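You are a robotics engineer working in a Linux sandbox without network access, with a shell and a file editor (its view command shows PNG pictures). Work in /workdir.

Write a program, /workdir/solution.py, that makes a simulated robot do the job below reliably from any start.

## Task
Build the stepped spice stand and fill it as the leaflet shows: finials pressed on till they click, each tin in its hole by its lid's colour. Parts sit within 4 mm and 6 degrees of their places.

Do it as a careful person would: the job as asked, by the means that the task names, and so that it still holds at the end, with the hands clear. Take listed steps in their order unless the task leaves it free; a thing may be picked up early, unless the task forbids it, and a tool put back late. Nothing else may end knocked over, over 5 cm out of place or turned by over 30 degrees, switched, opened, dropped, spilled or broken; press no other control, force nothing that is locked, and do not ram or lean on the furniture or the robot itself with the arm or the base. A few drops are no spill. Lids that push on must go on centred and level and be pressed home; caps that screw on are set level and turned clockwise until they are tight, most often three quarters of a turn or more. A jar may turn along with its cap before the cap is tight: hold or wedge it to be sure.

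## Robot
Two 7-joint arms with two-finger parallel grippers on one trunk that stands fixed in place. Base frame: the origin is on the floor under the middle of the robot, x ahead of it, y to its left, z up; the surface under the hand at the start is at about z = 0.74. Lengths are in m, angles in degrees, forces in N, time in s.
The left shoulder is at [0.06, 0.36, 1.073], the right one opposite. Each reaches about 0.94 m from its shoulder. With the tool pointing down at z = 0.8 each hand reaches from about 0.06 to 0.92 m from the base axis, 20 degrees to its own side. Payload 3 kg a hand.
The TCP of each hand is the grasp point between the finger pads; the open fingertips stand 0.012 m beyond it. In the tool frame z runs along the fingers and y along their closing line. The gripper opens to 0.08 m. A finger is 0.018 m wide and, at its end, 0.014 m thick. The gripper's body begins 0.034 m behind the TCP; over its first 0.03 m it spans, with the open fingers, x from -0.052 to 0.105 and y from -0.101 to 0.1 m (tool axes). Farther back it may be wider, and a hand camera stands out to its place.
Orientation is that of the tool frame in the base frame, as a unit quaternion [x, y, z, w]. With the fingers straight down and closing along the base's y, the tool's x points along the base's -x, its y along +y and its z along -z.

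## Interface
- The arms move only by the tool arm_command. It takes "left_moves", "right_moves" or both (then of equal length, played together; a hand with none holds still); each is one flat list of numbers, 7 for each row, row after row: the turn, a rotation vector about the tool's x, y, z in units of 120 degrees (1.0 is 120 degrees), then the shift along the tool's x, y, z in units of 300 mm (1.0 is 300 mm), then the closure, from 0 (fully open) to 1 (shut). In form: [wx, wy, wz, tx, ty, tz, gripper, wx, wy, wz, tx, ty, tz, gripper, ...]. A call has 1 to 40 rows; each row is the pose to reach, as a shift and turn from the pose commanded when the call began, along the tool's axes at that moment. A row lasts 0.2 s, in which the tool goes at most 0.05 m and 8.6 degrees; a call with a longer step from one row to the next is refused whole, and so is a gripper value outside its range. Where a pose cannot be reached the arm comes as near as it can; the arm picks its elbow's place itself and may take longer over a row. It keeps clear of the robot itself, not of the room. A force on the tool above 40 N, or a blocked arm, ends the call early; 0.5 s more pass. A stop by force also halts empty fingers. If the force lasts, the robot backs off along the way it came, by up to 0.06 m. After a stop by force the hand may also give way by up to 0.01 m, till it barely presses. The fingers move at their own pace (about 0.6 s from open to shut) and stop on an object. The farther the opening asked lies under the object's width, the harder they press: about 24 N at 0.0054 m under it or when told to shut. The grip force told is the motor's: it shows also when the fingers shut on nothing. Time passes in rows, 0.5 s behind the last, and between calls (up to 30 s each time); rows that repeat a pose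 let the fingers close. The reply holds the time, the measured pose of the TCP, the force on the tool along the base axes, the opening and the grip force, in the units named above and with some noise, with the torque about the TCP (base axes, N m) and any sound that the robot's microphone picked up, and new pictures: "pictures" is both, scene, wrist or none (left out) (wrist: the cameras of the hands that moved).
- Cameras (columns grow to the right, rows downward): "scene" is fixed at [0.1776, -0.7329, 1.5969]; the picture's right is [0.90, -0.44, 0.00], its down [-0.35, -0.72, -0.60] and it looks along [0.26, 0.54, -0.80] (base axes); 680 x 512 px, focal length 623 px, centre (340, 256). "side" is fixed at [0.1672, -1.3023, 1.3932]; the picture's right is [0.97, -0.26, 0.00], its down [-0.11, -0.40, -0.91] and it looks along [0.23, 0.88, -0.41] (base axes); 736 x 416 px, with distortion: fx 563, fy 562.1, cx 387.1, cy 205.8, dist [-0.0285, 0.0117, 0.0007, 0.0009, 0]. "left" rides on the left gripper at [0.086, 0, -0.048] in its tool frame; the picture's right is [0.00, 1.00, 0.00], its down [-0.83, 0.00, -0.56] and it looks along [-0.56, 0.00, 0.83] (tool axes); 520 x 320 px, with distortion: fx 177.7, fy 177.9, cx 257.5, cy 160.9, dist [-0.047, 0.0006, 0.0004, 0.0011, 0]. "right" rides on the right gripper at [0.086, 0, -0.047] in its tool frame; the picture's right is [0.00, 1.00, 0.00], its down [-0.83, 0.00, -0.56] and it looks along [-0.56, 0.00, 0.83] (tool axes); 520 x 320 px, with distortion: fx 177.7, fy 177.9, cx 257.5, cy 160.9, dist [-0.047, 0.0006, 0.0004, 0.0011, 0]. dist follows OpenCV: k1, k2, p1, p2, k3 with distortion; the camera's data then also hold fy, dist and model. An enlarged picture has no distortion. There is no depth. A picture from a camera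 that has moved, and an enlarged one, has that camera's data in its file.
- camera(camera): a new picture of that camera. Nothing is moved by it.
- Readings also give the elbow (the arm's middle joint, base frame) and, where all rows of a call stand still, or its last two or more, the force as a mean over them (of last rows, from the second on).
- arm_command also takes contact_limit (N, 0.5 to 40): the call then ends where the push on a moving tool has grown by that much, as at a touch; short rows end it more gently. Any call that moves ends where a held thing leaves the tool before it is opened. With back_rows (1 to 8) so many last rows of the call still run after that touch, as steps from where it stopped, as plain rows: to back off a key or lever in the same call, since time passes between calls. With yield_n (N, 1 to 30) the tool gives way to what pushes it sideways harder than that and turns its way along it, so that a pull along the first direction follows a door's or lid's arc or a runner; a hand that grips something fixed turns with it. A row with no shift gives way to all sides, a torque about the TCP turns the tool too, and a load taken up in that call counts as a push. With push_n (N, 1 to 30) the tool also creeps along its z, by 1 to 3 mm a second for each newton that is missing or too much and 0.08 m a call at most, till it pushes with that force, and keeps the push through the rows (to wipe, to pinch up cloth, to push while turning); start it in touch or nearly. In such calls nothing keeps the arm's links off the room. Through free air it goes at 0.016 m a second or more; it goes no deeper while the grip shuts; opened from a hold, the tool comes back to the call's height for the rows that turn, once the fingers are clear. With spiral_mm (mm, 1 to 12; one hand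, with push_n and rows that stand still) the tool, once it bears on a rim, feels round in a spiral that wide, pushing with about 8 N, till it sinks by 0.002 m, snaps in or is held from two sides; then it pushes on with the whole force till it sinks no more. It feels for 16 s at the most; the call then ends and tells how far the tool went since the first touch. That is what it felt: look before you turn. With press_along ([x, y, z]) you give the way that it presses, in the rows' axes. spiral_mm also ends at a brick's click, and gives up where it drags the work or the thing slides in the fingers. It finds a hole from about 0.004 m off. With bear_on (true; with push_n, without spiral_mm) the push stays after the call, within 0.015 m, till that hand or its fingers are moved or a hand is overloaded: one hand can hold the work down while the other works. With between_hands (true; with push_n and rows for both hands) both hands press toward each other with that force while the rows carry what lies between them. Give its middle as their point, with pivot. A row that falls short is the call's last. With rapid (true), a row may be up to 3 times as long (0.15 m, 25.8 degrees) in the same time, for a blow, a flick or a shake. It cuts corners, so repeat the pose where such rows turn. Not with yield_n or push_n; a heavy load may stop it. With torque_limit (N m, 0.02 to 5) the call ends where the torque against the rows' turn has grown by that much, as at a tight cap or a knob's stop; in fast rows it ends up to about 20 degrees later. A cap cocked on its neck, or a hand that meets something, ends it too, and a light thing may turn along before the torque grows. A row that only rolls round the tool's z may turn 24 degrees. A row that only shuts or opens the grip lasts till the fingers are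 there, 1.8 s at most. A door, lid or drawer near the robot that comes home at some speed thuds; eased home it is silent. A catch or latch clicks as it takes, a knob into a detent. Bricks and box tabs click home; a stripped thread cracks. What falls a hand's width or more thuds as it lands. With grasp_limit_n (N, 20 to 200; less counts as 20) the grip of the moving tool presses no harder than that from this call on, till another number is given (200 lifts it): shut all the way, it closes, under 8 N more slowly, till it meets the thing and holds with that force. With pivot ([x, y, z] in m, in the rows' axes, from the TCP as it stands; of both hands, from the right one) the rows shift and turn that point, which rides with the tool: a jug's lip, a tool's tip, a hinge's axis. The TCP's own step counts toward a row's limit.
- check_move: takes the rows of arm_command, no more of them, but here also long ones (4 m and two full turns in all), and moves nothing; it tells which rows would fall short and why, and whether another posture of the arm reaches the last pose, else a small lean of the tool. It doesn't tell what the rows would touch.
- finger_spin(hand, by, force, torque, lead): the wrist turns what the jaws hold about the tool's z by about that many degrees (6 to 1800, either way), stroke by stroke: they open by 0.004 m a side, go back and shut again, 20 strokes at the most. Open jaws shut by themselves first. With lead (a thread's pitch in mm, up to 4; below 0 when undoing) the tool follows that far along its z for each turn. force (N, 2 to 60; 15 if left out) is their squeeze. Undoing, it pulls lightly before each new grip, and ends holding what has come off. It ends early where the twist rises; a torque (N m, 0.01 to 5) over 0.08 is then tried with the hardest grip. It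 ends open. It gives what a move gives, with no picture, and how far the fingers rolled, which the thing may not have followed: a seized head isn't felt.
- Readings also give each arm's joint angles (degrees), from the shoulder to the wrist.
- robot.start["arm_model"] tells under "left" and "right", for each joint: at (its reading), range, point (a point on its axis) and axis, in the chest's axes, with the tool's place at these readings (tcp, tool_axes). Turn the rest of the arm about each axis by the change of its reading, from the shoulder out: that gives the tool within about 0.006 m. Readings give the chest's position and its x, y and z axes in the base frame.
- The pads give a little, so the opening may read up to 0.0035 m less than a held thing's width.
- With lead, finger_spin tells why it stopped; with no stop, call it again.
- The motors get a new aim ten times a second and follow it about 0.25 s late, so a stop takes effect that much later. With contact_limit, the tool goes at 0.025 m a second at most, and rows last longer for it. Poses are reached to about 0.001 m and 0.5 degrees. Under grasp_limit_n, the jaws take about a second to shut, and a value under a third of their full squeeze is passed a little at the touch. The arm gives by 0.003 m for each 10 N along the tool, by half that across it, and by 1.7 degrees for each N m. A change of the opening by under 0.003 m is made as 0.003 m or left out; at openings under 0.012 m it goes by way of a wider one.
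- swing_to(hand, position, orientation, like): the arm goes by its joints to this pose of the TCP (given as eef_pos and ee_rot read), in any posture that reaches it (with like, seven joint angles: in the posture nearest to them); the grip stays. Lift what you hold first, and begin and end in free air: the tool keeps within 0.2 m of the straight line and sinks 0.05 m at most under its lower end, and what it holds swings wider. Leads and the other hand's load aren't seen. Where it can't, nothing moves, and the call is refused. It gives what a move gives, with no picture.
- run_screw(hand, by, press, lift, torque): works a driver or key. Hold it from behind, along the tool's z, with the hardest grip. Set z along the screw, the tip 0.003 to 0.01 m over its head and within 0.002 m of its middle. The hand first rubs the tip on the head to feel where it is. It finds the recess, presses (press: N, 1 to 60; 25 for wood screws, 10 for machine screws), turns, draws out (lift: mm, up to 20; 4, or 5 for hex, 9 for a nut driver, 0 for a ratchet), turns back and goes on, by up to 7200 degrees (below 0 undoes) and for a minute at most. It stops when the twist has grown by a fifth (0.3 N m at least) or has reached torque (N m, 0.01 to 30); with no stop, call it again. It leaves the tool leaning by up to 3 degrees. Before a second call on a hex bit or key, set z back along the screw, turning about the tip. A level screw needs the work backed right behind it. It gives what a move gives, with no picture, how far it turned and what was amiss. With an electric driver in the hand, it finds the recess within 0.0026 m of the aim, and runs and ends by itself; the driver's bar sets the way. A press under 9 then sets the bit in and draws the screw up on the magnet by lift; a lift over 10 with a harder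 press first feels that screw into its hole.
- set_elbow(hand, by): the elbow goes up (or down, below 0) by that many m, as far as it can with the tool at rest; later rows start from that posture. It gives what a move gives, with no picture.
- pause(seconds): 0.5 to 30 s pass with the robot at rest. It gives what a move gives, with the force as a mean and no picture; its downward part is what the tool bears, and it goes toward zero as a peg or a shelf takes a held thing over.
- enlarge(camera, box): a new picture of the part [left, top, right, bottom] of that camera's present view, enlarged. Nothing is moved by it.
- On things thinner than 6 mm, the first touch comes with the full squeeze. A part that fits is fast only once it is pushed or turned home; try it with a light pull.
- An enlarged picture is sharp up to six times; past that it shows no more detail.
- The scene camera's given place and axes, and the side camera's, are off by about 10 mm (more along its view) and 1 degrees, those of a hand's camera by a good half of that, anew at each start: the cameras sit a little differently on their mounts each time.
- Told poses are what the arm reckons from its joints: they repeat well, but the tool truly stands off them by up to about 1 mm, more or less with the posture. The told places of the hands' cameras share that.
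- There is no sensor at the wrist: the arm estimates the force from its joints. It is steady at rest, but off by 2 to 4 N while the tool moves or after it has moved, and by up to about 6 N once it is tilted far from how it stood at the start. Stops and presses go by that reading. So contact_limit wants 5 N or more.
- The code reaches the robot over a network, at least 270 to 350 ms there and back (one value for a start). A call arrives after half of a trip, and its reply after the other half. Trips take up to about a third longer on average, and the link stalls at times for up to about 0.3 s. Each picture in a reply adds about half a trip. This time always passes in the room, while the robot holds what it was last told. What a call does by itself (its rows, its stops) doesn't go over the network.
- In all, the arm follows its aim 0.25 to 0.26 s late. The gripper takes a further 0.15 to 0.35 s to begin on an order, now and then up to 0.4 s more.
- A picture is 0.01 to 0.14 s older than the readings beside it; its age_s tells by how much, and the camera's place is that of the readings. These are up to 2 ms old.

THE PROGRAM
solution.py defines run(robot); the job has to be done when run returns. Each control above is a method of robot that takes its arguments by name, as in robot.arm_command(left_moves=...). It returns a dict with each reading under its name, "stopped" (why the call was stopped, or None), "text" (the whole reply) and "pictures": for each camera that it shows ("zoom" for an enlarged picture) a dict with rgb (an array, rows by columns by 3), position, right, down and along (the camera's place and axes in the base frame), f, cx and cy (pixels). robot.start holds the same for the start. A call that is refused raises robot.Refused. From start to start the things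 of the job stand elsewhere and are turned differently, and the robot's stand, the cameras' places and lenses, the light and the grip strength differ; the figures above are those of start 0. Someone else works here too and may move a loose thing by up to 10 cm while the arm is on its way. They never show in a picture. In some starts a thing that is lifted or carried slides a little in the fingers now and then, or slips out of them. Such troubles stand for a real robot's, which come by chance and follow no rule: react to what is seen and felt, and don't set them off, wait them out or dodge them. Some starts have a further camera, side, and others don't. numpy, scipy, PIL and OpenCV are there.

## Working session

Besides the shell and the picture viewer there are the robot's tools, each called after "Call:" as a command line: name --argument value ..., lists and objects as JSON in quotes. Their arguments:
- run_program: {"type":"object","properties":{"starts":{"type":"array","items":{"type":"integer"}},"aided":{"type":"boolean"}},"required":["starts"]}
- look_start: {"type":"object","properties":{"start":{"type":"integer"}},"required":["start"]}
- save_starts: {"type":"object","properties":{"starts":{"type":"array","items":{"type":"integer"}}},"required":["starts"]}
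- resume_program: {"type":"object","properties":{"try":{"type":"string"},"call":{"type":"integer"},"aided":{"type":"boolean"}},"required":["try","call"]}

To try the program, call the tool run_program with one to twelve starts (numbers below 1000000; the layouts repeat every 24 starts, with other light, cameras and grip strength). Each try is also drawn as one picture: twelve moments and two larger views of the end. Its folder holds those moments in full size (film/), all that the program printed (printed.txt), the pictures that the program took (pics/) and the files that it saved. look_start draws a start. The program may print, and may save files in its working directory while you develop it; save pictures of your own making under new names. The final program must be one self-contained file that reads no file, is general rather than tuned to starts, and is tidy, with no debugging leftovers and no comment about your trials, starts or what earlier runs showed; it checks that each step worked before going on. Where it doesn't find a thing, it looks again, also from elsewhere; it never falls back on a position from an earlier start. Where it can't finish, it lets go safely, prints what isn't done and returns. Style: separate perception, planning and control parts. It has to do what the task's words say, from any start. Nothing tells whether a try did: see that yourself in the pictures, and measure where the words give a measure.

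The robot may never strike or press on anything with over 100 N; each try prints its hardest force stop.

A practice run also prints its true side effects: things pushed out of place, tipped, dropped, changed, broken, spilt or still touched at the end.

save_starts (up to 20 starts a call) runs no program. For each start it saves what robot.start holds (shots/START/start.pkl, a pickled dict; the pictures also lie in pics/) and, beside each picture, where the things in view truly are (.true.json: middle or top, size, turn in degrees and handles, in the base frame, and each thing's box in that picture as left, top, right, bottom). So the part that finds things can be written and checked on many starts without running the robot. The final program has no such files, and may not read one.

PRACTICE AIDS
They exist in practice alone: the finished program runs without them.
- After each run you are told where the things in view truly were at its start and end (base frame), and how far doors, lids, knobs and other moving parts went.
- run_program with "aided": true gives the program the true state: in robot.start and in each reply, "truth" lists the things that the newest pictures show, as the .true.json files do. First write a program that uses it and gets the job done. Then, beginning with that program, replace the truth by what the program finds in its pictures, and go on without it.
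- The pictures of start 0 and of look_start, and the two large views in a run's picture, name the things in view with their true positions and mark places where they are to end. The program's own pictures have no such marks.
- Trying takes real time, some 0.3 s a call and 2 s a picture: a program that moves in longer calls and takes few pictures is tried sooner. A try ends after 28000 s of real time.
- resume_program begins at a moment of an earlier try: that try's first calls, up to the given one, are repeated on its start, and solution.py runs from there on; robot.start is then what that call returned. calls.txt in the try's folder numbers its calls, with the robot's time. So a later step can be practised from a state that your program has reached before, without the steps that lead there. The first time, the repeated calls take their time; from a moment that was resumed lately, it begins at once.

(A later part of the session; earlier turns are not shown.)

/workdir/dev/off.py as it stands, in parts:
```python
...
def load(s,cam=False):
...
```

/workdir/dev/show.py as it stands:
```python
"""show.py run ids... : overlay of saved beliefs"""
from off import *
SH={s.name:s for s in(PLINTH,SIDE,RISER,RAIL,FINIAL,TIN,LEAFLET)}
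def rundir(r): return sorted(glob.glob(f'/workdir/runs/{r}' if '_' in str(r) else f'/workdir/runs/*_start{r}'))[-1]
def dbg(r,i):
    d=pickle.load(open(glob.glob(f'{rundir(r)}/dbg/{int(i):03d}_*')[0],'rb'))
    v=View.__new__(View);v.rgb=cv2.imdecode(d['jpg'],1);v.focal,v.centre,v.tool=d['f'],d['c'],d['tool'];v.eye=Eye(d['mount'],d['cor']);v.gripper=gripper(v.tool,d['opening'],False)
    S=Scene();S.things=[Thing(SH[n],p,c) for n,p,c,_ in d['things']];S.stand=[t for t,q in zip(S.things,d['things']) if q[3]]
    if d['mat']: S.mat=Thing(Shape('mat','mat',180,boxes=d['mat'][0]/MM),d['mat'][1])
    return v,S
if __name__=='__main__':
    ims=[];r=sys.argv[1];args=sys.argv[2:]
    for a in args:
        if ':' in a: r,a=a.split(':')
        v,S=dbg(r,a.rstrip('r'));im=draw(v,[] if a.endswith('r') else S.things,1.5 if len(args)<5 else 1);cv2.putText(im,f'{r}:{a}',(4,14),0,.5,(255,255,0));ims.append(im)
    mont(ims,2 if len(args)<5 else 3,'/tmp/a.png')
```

```bash
cd /workdir; for s in 1 3 8; do echo "== $s"; grep -B4 -A1 "slipped" runs/015_start$s/trace.txt | sed -E 's/  +/ /g' | cut -c1-250; done
```

```text
== 1
 671.6 c337 arm l 8 [-0.9 0.1 33.8] {'contact_limit': 10} -> [413.5 149.4 828.8] F [0.5, -2.5, 1.4] w 0.0485 0.0
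 673.7 c338 arm l 2 [0. 0. 0.] -> [413.3 149.4 828.8] F [0.1, -2.5, 1.7] w 0.0353 21.6
 673.7 c338 TOOK black tin moved [ 0.63 -0.6 -0.79 -0.11 -0.08 -0.04] cr 0.71 [ 0.12 -0.15 3.57] #119
 675.4 c339 arm l 18 [-147.3 -132.4 -84.5] -> [413.2 150.1 930.4] F [0.6, -1.6, -1.2] w 0.0 15.9 stopped in row 4 (left hand): the held thing left the tool
 675.4 c339 TROUBLE insert the black tin slipped out of the fingers
 677.8 c340 arm l 8 [ -40.6 -86.7 -130.4] -> [ 380.3 59.6 1060.6] F [0.5, -0.8, -0.1] w 0.0 16.0 heard: thud
== 3
 393.0 c204 arm l 11 [-34.9 0.8 34.7] {'contact_limit': 10} -> [489.2 365.6 757.6] F [0.4, 0.8, 2.5] w 0.0486 0.0
 395.2 c205 arm l 2 [0. 0. 0.] -> [489.1 365.5 757.3] F [0.7, 1.1, 2.1] w 0.0354 34.5
 395.2 c205 TOOK red tin moved [-0.07 -0.24 0.18 0.09 0.49 -0. ] cr 0.92 [ 0.99 -0.19 4.22] #78
 396.7 c206 arm l 20 [142.3 13.6 30.8] -> [488.8 361.4 835.5] F [1.4, 1.2, 2.0] w 0.0 24.0 stopped in row 4 (left hand): the held thing left the tool
 396.7 c206 TROUBLE set_down the red tin slipped out of the fingers
 400.4 c207 arm l 14 [242. 18.3 -78.6] -> [ 455.3 246. 1060.8] F [1.1, 0.1, 0.5] w 0.0 24.2
--
 463.0 c237 arm l 9 [ 0.7 -0. 43.1] {'contact_limit': 10} -> [625.6 171.8 819.7] F [1.0, -0.8, 0.7] w 0.0483 0.1
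 464.6 c238 arm l 2 [0. 0. 0.] -> [625.6 171.8 819.8] F [1.1, -0.7, 0.6] w 0.0354 34.9
 464.6 c238 TOOK teal tin moved [-0.09 0.46 -0.56 0.13 0.24 -0.07] cr 0.8 [-0.71 -0.12 4.31] #88
 467.2 c239 arm l 17 [-139.7 -292.2 -118.5] -> [559.6 77.3 970. ] F [1.1, -0.5, 0.6] w 0.0 26.4 heard: thud stopped in row 9 (left hand): the held thing left the tool
 467.2 c239 TROUBLE insert the teal tin slipped out of the fingers
 470.2 c240 arm l 11 [-73.8 -61.1 -90.8] -> [ 526.2 -12.3 1061. ] F [1.7, 1.6, -0.1] w 0.0 27.2
--
 713.0 c359 arm l 8 [ 0.2 0.6 33.2] {'contact_limit': 10} -> [403.9 166.5 829.3] F [1.8, -0.6, 1.4] w 0.049 0.0
 714.5 c360 arm l 2 [0. 0. 0.] -> [404. 166.5 829.4] F [1.6, -0.7, 1.4] w 0.035 34.6
 714.5 c360 TOOK purple tin moved [ 0.34 0.32 -0.36 -0.09 0.17 0.05] cr 0.82 [0.48 0.41 4.21] #129
 716.1 c361 arm l 17 [-294.1 -105.2 -85.3] -> [403.4 166.9 924.4] F [0.8, 0.0, -1.2] w 0.0 21.1 stopped in row 4 (left hand): the held thing left the tool
 716.1 c361 TROUBLE insert the purple tin slipped out of the fingers
 719.2 c362 arm l 11 [ -77.7 -55.1 -136.7] -> [ 369.6 76.9 1060.7] F [1.8, 0.7, 0.1] w 0.0 22.0
== 8
 106.4 c48 arm r 13 [ 2.5 -0.4 60.1] {'contact_limit': 10} -> [ 434.6 -340.1 817.3] F [-0.9, 0.6, -1.2] w 0.0278 0.1
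 108.0 c49 arm r 2 [0. 0. 0.] -> [ 434.7 -340.2 817.5] F [-0.6, 0.6, -0.9] w 0.0156 23.3
 108.0 c49 TOOK stepped side moved [-2.52 -0.45 -1. 0.14 -0.03 1.06] cr 0.8 #23
 109.6 c50 arm r 19 [-10.8 387. -45.7] -> [ 434.5 -340.7 915.1] F [-0.6, -0.6, -0.5] w 0.0 18.1 stopped in row 4 (right hand): the held thing left the tool
 109.6 c50 TROUBLE insert the stepped side slipped out of the fingers
 111.5 c51 arm r 5 [ 48.1 -90.8 -145.3] -> [ 389.2 -431.7 1061.1] F [-0.8, -0.5, -0.8] w 0.0 18.1
--
 147.3 c71 arm r 13 [-0.1 0.8 60.7] {'contact_limit': 10} -> [ 433.4 -290.1 817. ] F [-1.7, -0.3, -0.1] w 0.0278 0.1
 148.9 c72 arm r 2 [0. 0. 0.] -> [ 433.4 -290.4 817.1] F [-1.7, -0.5, -0.2] w 0.0159 22.5
 148.9 c72 TOOK stepped side moved [ 0.71 0.62 -0.71 0.11 -0.07 0.07] cr 0.82 #32
 150.8 c73 arm r 6 [-10.6 62.7 -45.4] -> [ 441.7 -227.1 862.2] F [-1.5, -0.4, -0.7] w 0.0 17.7 stopped in row 5 (right hand): the held thing left the tool
 150.8 c73 TROUBLE insert the stepped side slipped out of the fingers
 152.8 c74 arm r 6 [ 47.5 -89.6 -198.9] -> [ 395.7 -318.3 1060.8] F [0.8, -0.5, 0.8] w 0.0 17.4
--
 444.0 c235 arm r 9 [ 1.2 -0.4 42.9] {'contact_limit': 10} -> [638.4 129.1 819.7] F [0.1, 0.7, 0.4] w 0.0484 0.0
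 446.2 c236 arm r 2 [0. 0. 0.] -> [638.5 129.1 819.8] F [-0.1, 0.9, 0.4] w 0.0356 22.8
 446.2 c236 TOOK teal tin moved [-0.04 -0.93 -0.63 -0.07 0.36 -0.37] cr 0.77 [-0.62 -0.07 4.23] #93
 447.8 c237 arm r 17 [ 271. 177.8 -118. ] -> [638.8 129.1 927. ] F [-0.7, 1.7, -0.2] w 0.0 18.3 stopped in row 4 (right hand): the held thing left the tool
 447.8 c237 TROUBLE insert the teal tin slipped out of the fingers
 452.3 c238 arm r 18 [ 690.4 274.2 -155.1] -> [ 359.6 -559.9 1079.8] F [-0.4, -0.4, -2.0] w 0.0 18.0
--
 557.0 c289 arm r 8 [-0.2 0.1 33.6] {'contact_limit': 10} -> [503.3 126. 827.8] F [-1.0, 0.7, -0.5] w 0.0486 0.0
 559.1 c290 arm r 2 [0. 0. 0.] -> [503.2 126.1 828.1] F [-0.4, 0.9, 0.2] w 0.0354 23.0
 559.1 c290 TOOK orange tin moved [-0.01 -0.11 -1.16 -0.26 0.14 0.08] cr 0.87 [ 0.64 -0.67 4.37] #111
 560.5 c291 arm r 20 [114.8 112.1 -83.2] -> [503.2 125.1 918.6] F [0.1, -0.6, 0.1] w 0.0 14.4 stopped in row 4 (right hand): the held thing left the tool
 560.5 c291 TROUBLE insert the orange tin slipped out of the fingers
 564.8 c292 arm r 17 [ 683.8 147.1 -163.3] -> [ 359.2 -559.7 1079.8] F [0.9, 0.1, 0.3] w 0.0 14.3
--
 685.5 c352 arm l 8 [-1. -0.3 34.2] {'contact_limit': 10} -> [435.2 122.7 828.3] F [-1.2, 1.0, -0.2] w 0.0484 0.0
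 687.6 c353 arm l 2 [0. 0. 0.] -> [435.2 122.6 828.4] F [-1.4, 0.9, -0.1] w 0.0354 23.1
 687.6 c353 TOOK purple tin moved [-0. -0.24 -0.47 0.08 -0.15 -0.21] cr 0.71 [0.39 0.41 4.03] #132
 689.4 c354 arm l 18 [-295.5 -114.7 -84.7] -> [435. 122.6 952.2] F [-0.5, 1.3, -1.0] w 0.0049 0.0 stopped in row 5 (left hand): the held thing left the tool
 689.4 c354 TROUBLE insert the purple tin slipped out of the fingers
 692.4 c355 arm l 11 [ -78.2 -54.4 -108.9] -> [ 401.3 32.4 1060.8] F [-1.5, 0.6, 0.3] w 0.0 18.4
```

```bash
cd /workdir/dev; python3 show.py 1 80 80r 99 99r; ls ../runs/015_start1/dbg | sed -n 78,102p | tr '\n' ' '
```

```text
078_seated.pkl 079_take.pkl 080_trouble.pkl 081_inspect.pkl 082_inspect.pkl 083_inspect.pkl 084_take.pkl 085_trouble.pkl 086_inspect.pkl 087_inspect.pkl 088_inspect.pkl 089_take.pkl 090_trouble.pkl 091_inspect.pkl 092_inspect.pkl 093_inspect.pkl 094_take.pkl 095_sight.pkl 096_sight.pkl 097_seated.pkl 098_take.pkl 099_trouble.pkl 100_inspect.pkl 101_inspect.pkl 102_inspect.pkl 
```

View /tmp/a.png

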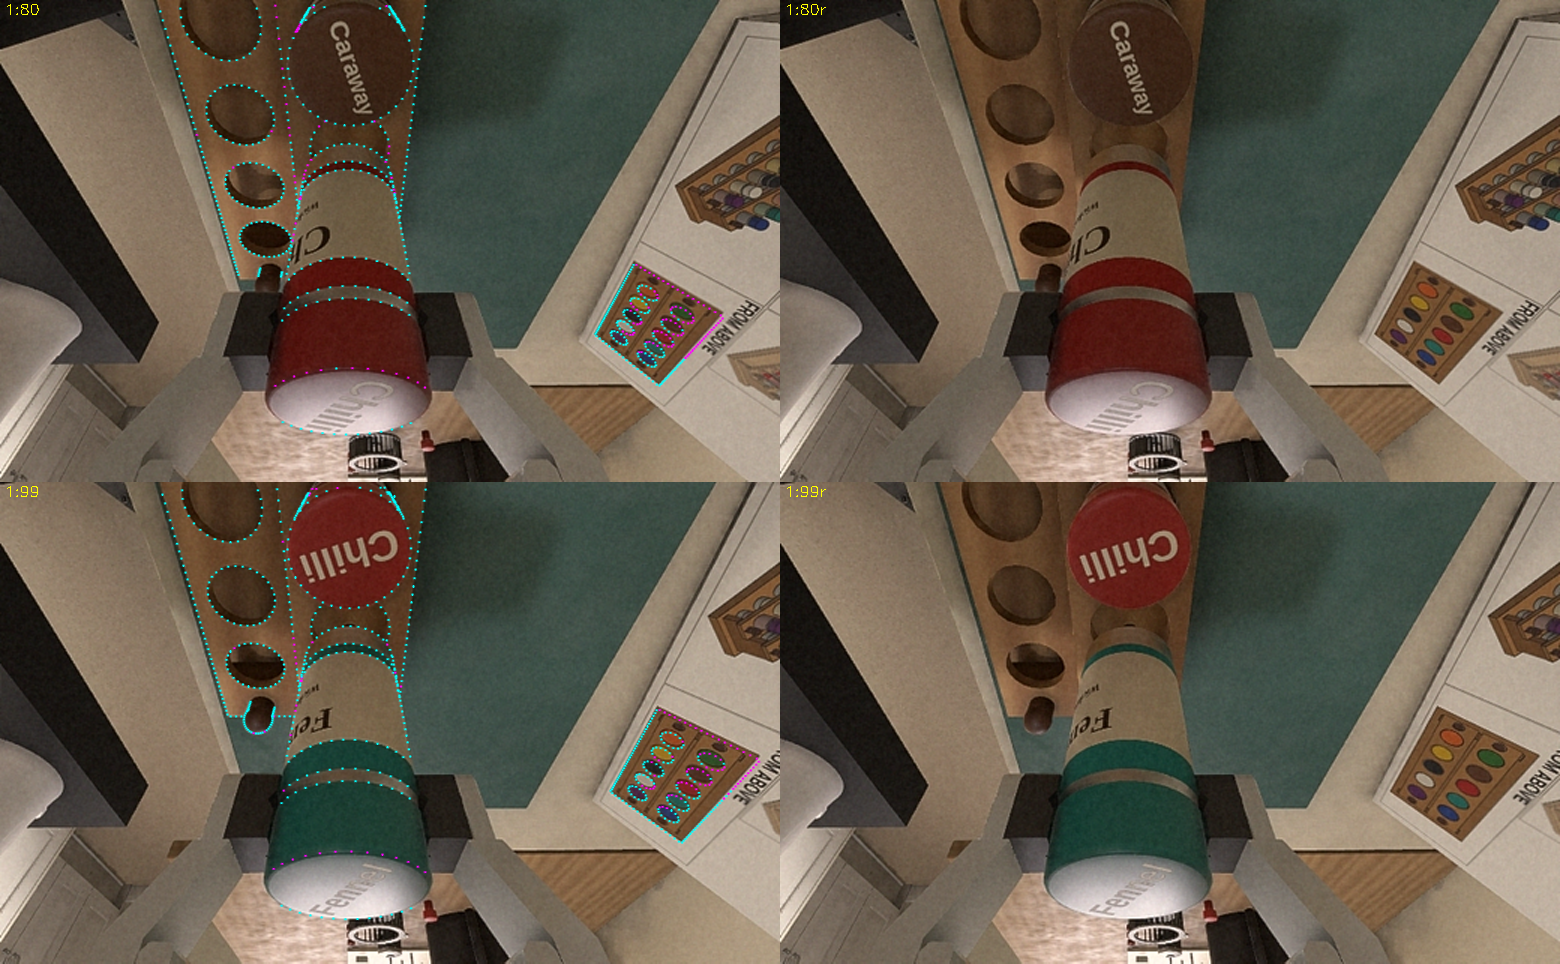

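```bash
cd /workdir; W=330 dev/tr 2 "TAKE blue" 3; grep -E "TAKE blue" runs/015_start2/trace.txt | sed -E 's/  +/ /g'; echo; W=260 dev/tr 9 "TAKE riser" 8;  grep -E "(TAKE|TOOK) riser" runs/015_start9/trace.txt | sed -E 's/  +/ /g'; grep -B2 "TOOK riser" runs/015_start9/trace.txt | sed -E 's/  +/ /g'; grep -n "^245\|^ *245" runs/015_start2/calls.txt | cut -c1-400
```

```text
 476.2 c244 TAKE blue tin left 0.2 [0. 0. 68.] at [267.12 209.28 793.16] lean 0 -90 -102
 481.7 c245 arm l 13 [309.4 -199.4 58.9] -> [267.8 207.4 887.2] F [1.7, 1.1, 0.1] w 0.0483 0.1 left hand out of reach, approached as far as the arm can: row 12 (row 12: joint 2, 4 at its end (1 is at the shoulder); short by 0.024 m and 0.0 degrees)
 481.7 c245 TROUBLE take the left hand didn't get through: out of reach
 476.2 c244 TAKE blue tin left 0.2 [ 0. 0. 68.] at [267.12 209.28 793.16] lean 0 -90 -102
 490.1 c251 TAKE blue tin left 0.7 [ 0. 0. 77.] at [267.38 208.54 792.98] lean 0 -90 -102
 502.3 c258 TAKE blue tin left 0.9 [ 0. 0. 68.] at [267.51 208.57 792.83] lean 0 -75 -102
 513.3 c265 TAKE blue tin left 1.4 [ 0. 0. 77.] at [267.71 208.22 792.44] lean 0 -75 -102
 524.1 c272 TAKE blue tin right 1.6 [ 0. 0. 68.] at [267.81 208.18 792.58] lean 0 121 78

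 134.7 c63 TAKE riser block right 2.4 [0. 0. 23.] at [433.38 -450.41 765.27] lean 15 0 89
 137.9 c64 arm r 8 [4.8 -270.3 69.4] -> [433.5 -452.5 819.8] F [1.2, 1.1, -0.2] w 0.0702 0.1
 141.5 c67 arm r 11 [1. -11.7 49.6] {'contact_limit': 10} -> [433. -451.6 793.6] F [-0.6, -0.5, -1.8] w 0.0702 0.2 stopped in row 8 (right hand): LIM
 141.5 c67 TROUBLE take the fingers met something on their way to the riser block
 144.1 c68 arm r 9 [32.4 -18.8 -281.4] -> [400.3 -542. 1060.8] F [0.0, 1.0, -1.6] w 0.0702 0.1
 146.6 c70 arm r 5 [-114.3 90.2 -36.9] -> [520. -450.3 1061.] F [-0.3, -1.1, -1.6] w 0.0702 0.1
 149.0 c72 arm r 5 [113.8 89.6 36.6] -> [400. -361.9 1061.1] F [-0.6, -1.3, -0.4] w 0.0702 0.0
 149.0 c73 INSPECT [0.43 -0.45] gone [] new [] missing {} #29
 134.7 c63 TAKE riser block right 2.4 [ 0. 0. 23.] at [ 433.38 -450.41 765.27] lean 15 0 89
 149.0 c73 TAKE riser block right 3.1 [ 0. 0. 23.] at [ 432.9 -450.07 763.71] lean 15 -1 89
 163.2 c83 TAKE riser block right 3.8 [ 0. 0. 23.] at [ 433. -450.85 763.57] lean 15 -1 89
 177.3 c93 TAKE riser block right 4.5 [ 0. 0. 23.] at [ 433.18 -451.19 763.77] lean 15 -1 89
 191.4 c103 TAKE riser block right 5.1 [ 0. 0. 23.] at [ 433.79 -452.8 763.5 ] lean 14 -1 89
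 206.8 c113 TAKE riser block right 5.8 [ 0. 0. 23.] at [ 433.87 -453.02 763.55] lean 14 -1 89
 216.0 c118 TOOK riser block moved [-0.91 0.32 -0.24 0.05 0.81 0.03] cr 0.98 #48
 213.9 c117 arm r 11 [ 0.1 -11. 47.3] {'contact_limit': 10} -> [ 434.8 -453.8 768.7] F [0.0, -0.1, 0.9] w 0.0702 0.0
 216.0 c118 arm r 2 [0. 0. 0.] -> [ 434.6 -453.9 768.6] F [-0.4, -0.7, 1.2] w 0.0559 39.4
 216.0 c118 TOOK riser block moved [-0.91 0.32 -0.24 0.05 0.81 0.03] cr 0.98 #48
245:245 481.7 s arm_command
```

```bash
cd /workdir/dev; ls ../runs/015_start9/dbg | sed -n 24,34p | tr '\n' ' '; python3 show.py 9 28 29 30 31
```

```text
024_take.pkl 025_sight.pkl 026_sight.pkl 027_seated.pkl 028_trouble.pkl 029_inspect.pkl 030_inspect.pkl 031_inspect.pkl 032_trouble.pkl 033_inspect.pkl 034_inspect.pkl 
```

View /tmp/a.png

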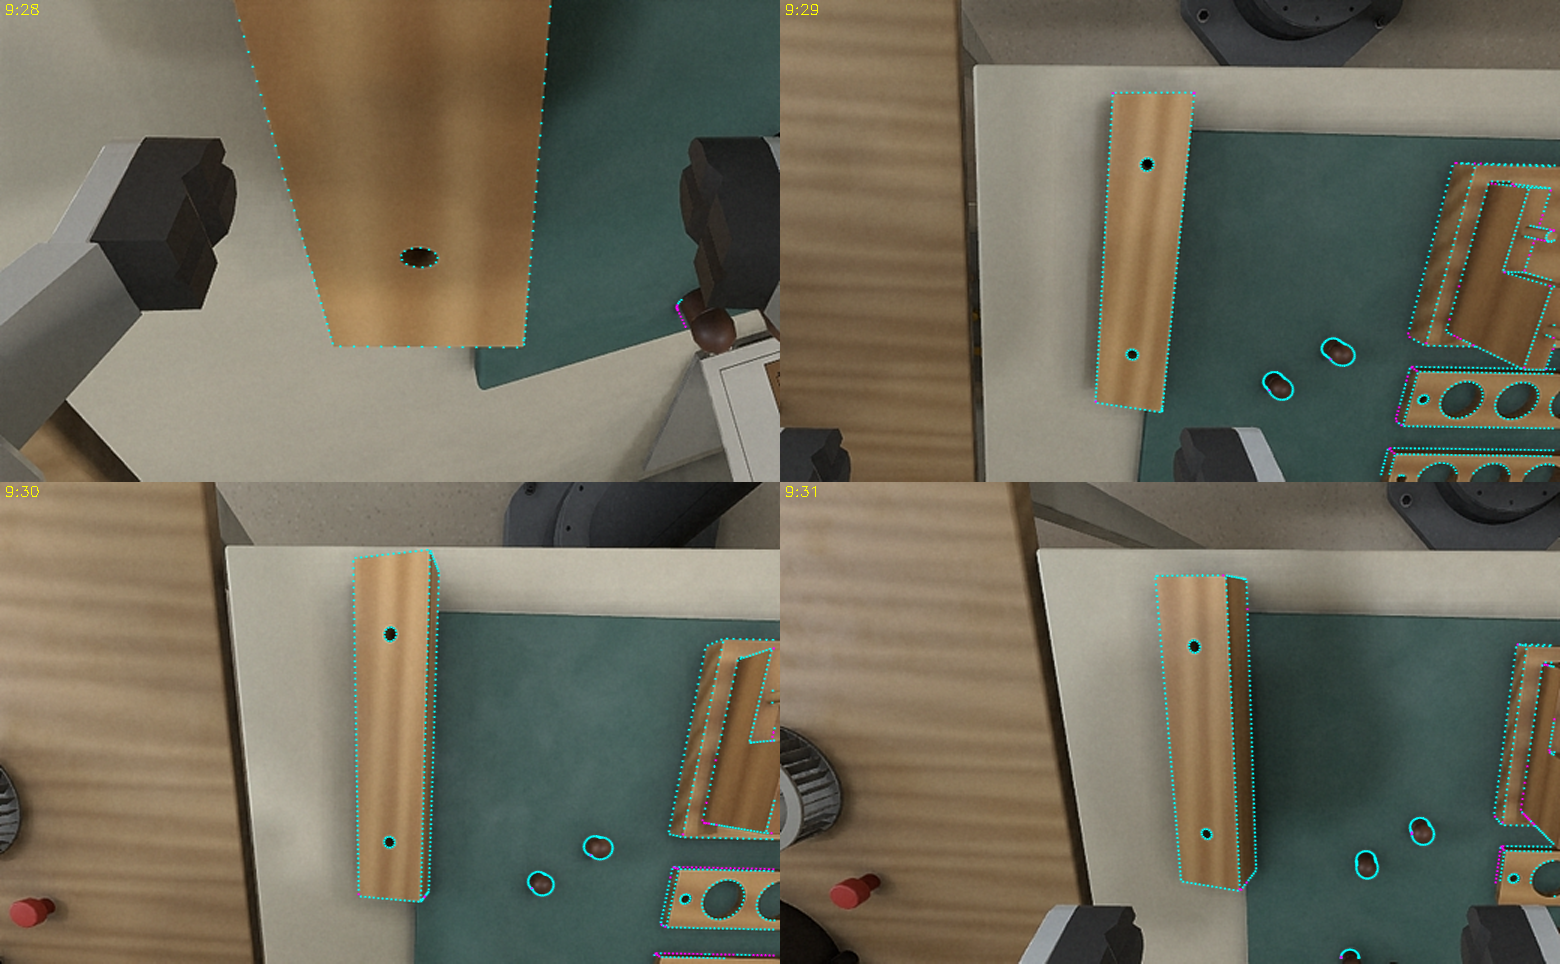

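```bash
cd /workdir/dev; cat > /tmp/reach.py <<'E'
import pickle,numpy as np
from scipy.spatial.transform import Rotation as R
s=pickle.load(open('/workdir/shots/2/start.pkl','rb'));m=s['arm_model']['left'];print({k:v for k,v in m.items() if k!='joints'} if 'joints' in m else m)
J=m['joints'] if 'joints' in m else None
for j in J: print(j)
def fk(q):
    T=np.eye(4)
    for j,a in zip(J,q):
        r=R.from_rotvec(np.array(j['axis'])*np.radians(a-j['at'])).as_matrix();p=np.array(j['point']);M=np.eye(4);M[:3,:3]=r;M[:3,3]=p-r@p;T=T@M
    return T[:3,:3]@m['tcp']+T[:3,3]+s['chest position'],T[:3,:3]@np.array(m['tool_axes'])[2]
best={}
for q2 in np.arange(J[1]['range'][0],J[1]['range'][1],2.):
  for q4 in np.arange(J[3]['range'][0],J[3]['range'][1]+.1,2.):
    q6=180-q2-q4
    if not J[5]['range'][0]<=q6<=J[5]['range'][1]: continue
    p,z=fk([0,q2,0,q4,0,q6,0])
    if z[2]>-.99: continue
    k=round(p[2]/.03)
    if p[0]>.06: best[k]=min(best.get(k,9),p[0]-.06)
for k in sorted(best):
    if .72<k*.03<1.3: print(round(k*.03,2),round(best[k],3))
E
python3 /tmp/reach.py; python3 - <<'E'
import json,glob
for s in range(24):
    f=sorted(glob.glob(f'/workdir/shots/{s}/pics/*scene.true.json'))[0];d=json.load(open(f))
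    L=d if isinstance(d,list) else d.get('things',d)
    t=[x for x in L if 'tin' in x['name']]
    P=[x.get('middle',x.get('top')) for x in t]
    import numpy as np
    P=np.array(P);dl=np.hypot(P[:,0]-.06,P[:,1]-.36);dr=np.hypot(P[:,0]-.06,P[:,1]+.36)
    print(s,len(t),'minx %.3f maxx %.3f maxy %.3f dl min %.3f'%(P[:,0].min(),P[:,0].max(),P[:,1].max(),dl.min()),'dr there %.3f'%dr[dl.argmin()],'lying',(P[:,2]<.78).sum())
E
```

```text
{'at': [13.13, 11.34, 3.97, 108.79, -0.8, 59.98, 17.51], 'range': [[-164.0, 164.0], [-99.0, 99.0], [-164.0, 164.0], [6.0, 174.0], [-164.0, 164.0], [-33.0, 179.0], [-209.0, 119.0]], 'point': [[0.06, 0.36, 0.0], [0.06, 0.36, 0.0], [0.1205, 0.3459, 0.3098], [0.1978, 0.322, 0.2937], [0.5545, 0.211, 0.1724], [0.5545, 0.211, 0.1724], [0.6383, 0.1846, 0.0653]], 'axis': [[0.0, 0.0, -1.0], [0.2271, 0.9739, 0.0], [-0.1915, 0.0447, -0.9805], [0.2927, 0.9561, -0.0136], [-0.8252, 0.2598, 0.5016], [0.2995, 0.9541, -0.0015], [0.0018, 0.001, 1.0]], 'slides': [False, False, False, False, False, False, False], 'tcp': [0.6381, 0.1845, -0.0347], 'tool_axes': [[-1.0, -0.0014, 0.0018], [-0.0014, 1.0, -0.001], [-0.0018, -0.001, -1.0]]}Traceback (most recent call last):
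  File "/tmp/reach.py", line 5, in <module>
    for j in J: print(j)
             ^
TypeError: 'NoneType' object is not iterable
Traceback (most recent call last):
  File "<stdin>", line 8, in <module>
IndexError: too many indices for array: array is 1-dimensional, but 2 were indexed
```

```bash
cd /workdir/dev; sed -i "s/^J=m.*/J=[dict(at=m['at'][i],range=m['range'][i],point=m['point'][i],axis=m['axis'][i]) for i in range(7)]/; s/^for j in J: print(j)//; s/;print({k:v.*//" /tmp/reach.py; python3 /tmp/reach.py; ls ../shots/2/pics; head -c 700 ../shots/2/pics/*scene.true.json
```

```text
0.75 0.258
0.78 0.278
0.81 0.289
0.84 0.297
0.87 0.3
0.9 0.296
0.93 0.286
0.96 0.273
0.99 0.252
1.02 0.221
1.05 0.163
1.08 0.106
1.11 0.084
1.14 0.068
1.17 0.04
1.2 0.009
1.23 0.002
1.26 0.004
1.29 0.001
000_left.json
000_left.png
000_left.true.json
000_right.json
000_right.png
000_right.true.json
000_scene.json
000_scene.png
000_scene.true.json
000_side.json
000_side.png
000_side.true.json
{"time_s": 0.0, "things": [{"name": "rack plinth", "centre": [0.361, -0.088, 0.769], "size": [0.32, 0.15, 0.034], "yaw": -87.0, "tilt": 0, "foot_top_z": [0.752, 0.786], "box": [228, 213, 354, 335]}, {"name": "stepped side", "centre": [0.36, -0.288, 0.799], "size": [0.016, 0.124, 0.095], "yaw": -87.0, "tilt": 0, "foot_top_z": [0.752, 0.847], "box": [283, 286, 362, 354]}, {"name": "stepped side", "centre": [0.363, -0.338, 0.799], "size": [0.016, 0.124, 0.095], "yaw": -87.0, "tilt": 0, "foot_top_z": [0.752, 0.847], "box": [294, 306, 377, 376]}, {"name": "riser block", "centre": [0.399, -0.49, 0.767], "size": [0.252, 0.056, 0.035], "yaw": 155.0, "tilt": 7, "foot_top_z": [0.74, 0.795], "box": [30
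```

```bash
cd /workdir/dev; python3 - <<'E'
import json,glob,pickle,numpy as np
for s in range(24):
    L=[]
    for f in sorted(glob.glob(f'/workdir/shots/{s}/pics/*.true.json')): L+=[x for x in json.load(open(f))['things'] if x['name'] not in [y['name'] for y in L] or 'scene' in f]
    c=np.array(pickle.load(open(f'/workdir/shots/{s}/start.pkl','rb'))['chest position'])
    P=np.array([x['centre'] for x in L if 'tin' in x['name'] or any(k in x['name'] for k in('riser','side','rail'))])
    dl=np.hypot(P[:,0]-.06-c[0],P[:,1]-.36-c[1]);dr=np.hypot(P[:,0]-.06-c[0],P[:,1]+.36-c[1])
    pl=[x['centre'] for x in L if 'plinth' in x['name']][0]
    print(s,c.round(3),len(P),'plinth',pl[:2],'minx %.3f maxx %.3f y %.2f..%.2f'%(P[:,0].min(),P[:,0].max(),P[:,1].min(),P[:,1].max()),'dl %.3f (%.3f)'%(dl.min(),dr[dl.argmin()]),'dr %.3f (%.3f)'%(dr.min(),dl[dr.argmin()]))
E
```

```text
0 [0.    0.    1.073] 30 plinth [0.407, -0.065] minx 0.330 maxx 0.663 y -0.47..0.24 dl 0.334 (0.650) dr 0.334 (0.752)
1 [ 0.    -0.     1.073] 30 plinth [0.456, -0.049] minx 0.371 maxx 0.703 y -0.45..0.26 dl 0.326 (0.695) dr 0.386 (0.761)
2 [0.    0.    1.073] 30 plinth [0.361, -0.088] minx 0.268 maxx 0.580 y -0.49..0.29 dl 0.257 (0.606) dr 0.304 (0.761)
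3 [0.    0.    1.073] 30 plinth [0.408, -0.043] minx 0.327 maxx 0.627 y -0.39..0.34 dl 0.276 (0.703) dr 0.346 (0.736)
4 [-0.    -0.     1.073] 30 plinth [0.452, 0.024] minx 0.380 maxx 0.702 y -0.38..0.32 dl 0.328 (0.757) dr 0.406 (0.700)
5 [0.    0.    1.073] 30 plinth [0.459, -0.086] minx 0.372 maxx 0.684 y -0.46..0.29 dl 0.366 (0.652) dr 0.382 (0.793)
6 [ 0.    -0.     1.073] 30 plinth [0.354, -0.156] minx 0.271 maxx 0.615 y -0.52..0.21 dl 0.294 (0.557) dr 0.280 (0.769)
7 [ 0.    -0.     1.073] 30 plinth [0.421, -0.104] minx 0.320 maxx 0.654 y -0.48..0.27 dl 0.274 (0.684) dr 0.366 (0.802)
8 [0.    0.    1.073] 30 plinth [0.426, -0.09] minx 0.350 maxx 0.645 y -0.49..0.22 dl 0.321 (0.650) dr 0.363 (0.789)
9 [0.    0.    1.073] 30 plinth [0.433, -0.044] minx 0.368 maxx 0.683 y -0.45..0.25 dl 0.326 (0.686) dr 0.365 (0.746)
10 [-0.     0.     1.073] 30 plinth [0.542, -0.116] minx 0.481 maxx 0.789 y -0.48..0.18 dl 0.456 (0.689) dr 0.469 (0.864)
11 [-0.     0.     1.073] 30 plinth [0.371, -0.063] minx 0.302 maxx 0.610 y -0.44..0.30 dl 0.267 (0.653) dr 0.294 (0.733)
12 [ 0.    -0.     1.073] 30 plinth [0.413, -0.142] minx 0.366 maxx 0.649 y -0.47..0.19 dl 0.358 (0.638) dr 0.336 (0.823)
13 [-0.     0.     1.073] 30 plinth [0.416, -0.116] minx 0.325 maxx 0.645 y -0.50..0.27 dl 0.279 (0.685) dr 0.345 (0.804)
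14 [-0.     0.     1.073] 30 plinth [0.535, -0.013] minx 0.444 maxx 0.760 y -0.40..0.38 dl 0.385 (0.816) dr 0.479 (0.780)
15 [ 0.    -0.     1.073] 30 plinth [0.488, -0.013] minx 0.403 maxx 0.707 y -0.38..0.38 dl 0.369 (0.677) dr 0.435 (0.753)
16 [ 0.    -0.     1.073] 30 plinth [0.488, -0.144] minx 0.397 maxx 0.735 y -0.55..0.23 dl 0.433 (0.618) dr 0.421 (0.820)
17 [0.    0.    1.073] 30 plinth [0.514, -0.045] minx 0.444 maxx 0.762 y -0.41..0.34 dl 0.398 (0.725) dr 0.449 (0.791)
18 [-0.    -0.     1.073] 30 plinth [0.388, -0.078] minx 0.323 maxx 0.613 y -0.43..0.31 dl 0.312 (0.612) dr 0.320 (0.758)
19 [-0.    -0.     1.073] 30 plinth [0.458, -0.024] minx 0.377 maxx 0.699 y -0.35..0.36 dl 0.336 (0.710) dr 0.397 (0.743)
20 [-0.     0.     1.073] 30 plinth [0.49, -0.01] minx 0.416 maxx 0.709 y -0.40..0.36 dl 0.356 (0.801) dr 0.434 (0.750)
21 [-0.     0.     1.073] 30 plinth [0.483, -0.01] minx 0.440 maxx 0.737 y -0.37..0.37 dl 0.405 (0.759) dr 0.413 (0.739)
22 [0.    0.    1.073] 30 plinth [0.364, -0.095] minx 0.281 maxx 0.596 y -0.49..0.24 dl 0.297 (0.633) dr 0.294 (0.764)
23 [-0.    -0.     1.073] 30 plinth [0.375, -0.198] minx 0.312 maxx 0.604 y -0.53..0.19 dl 0.368 (0.577) dr 0.315 (0.820)
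```

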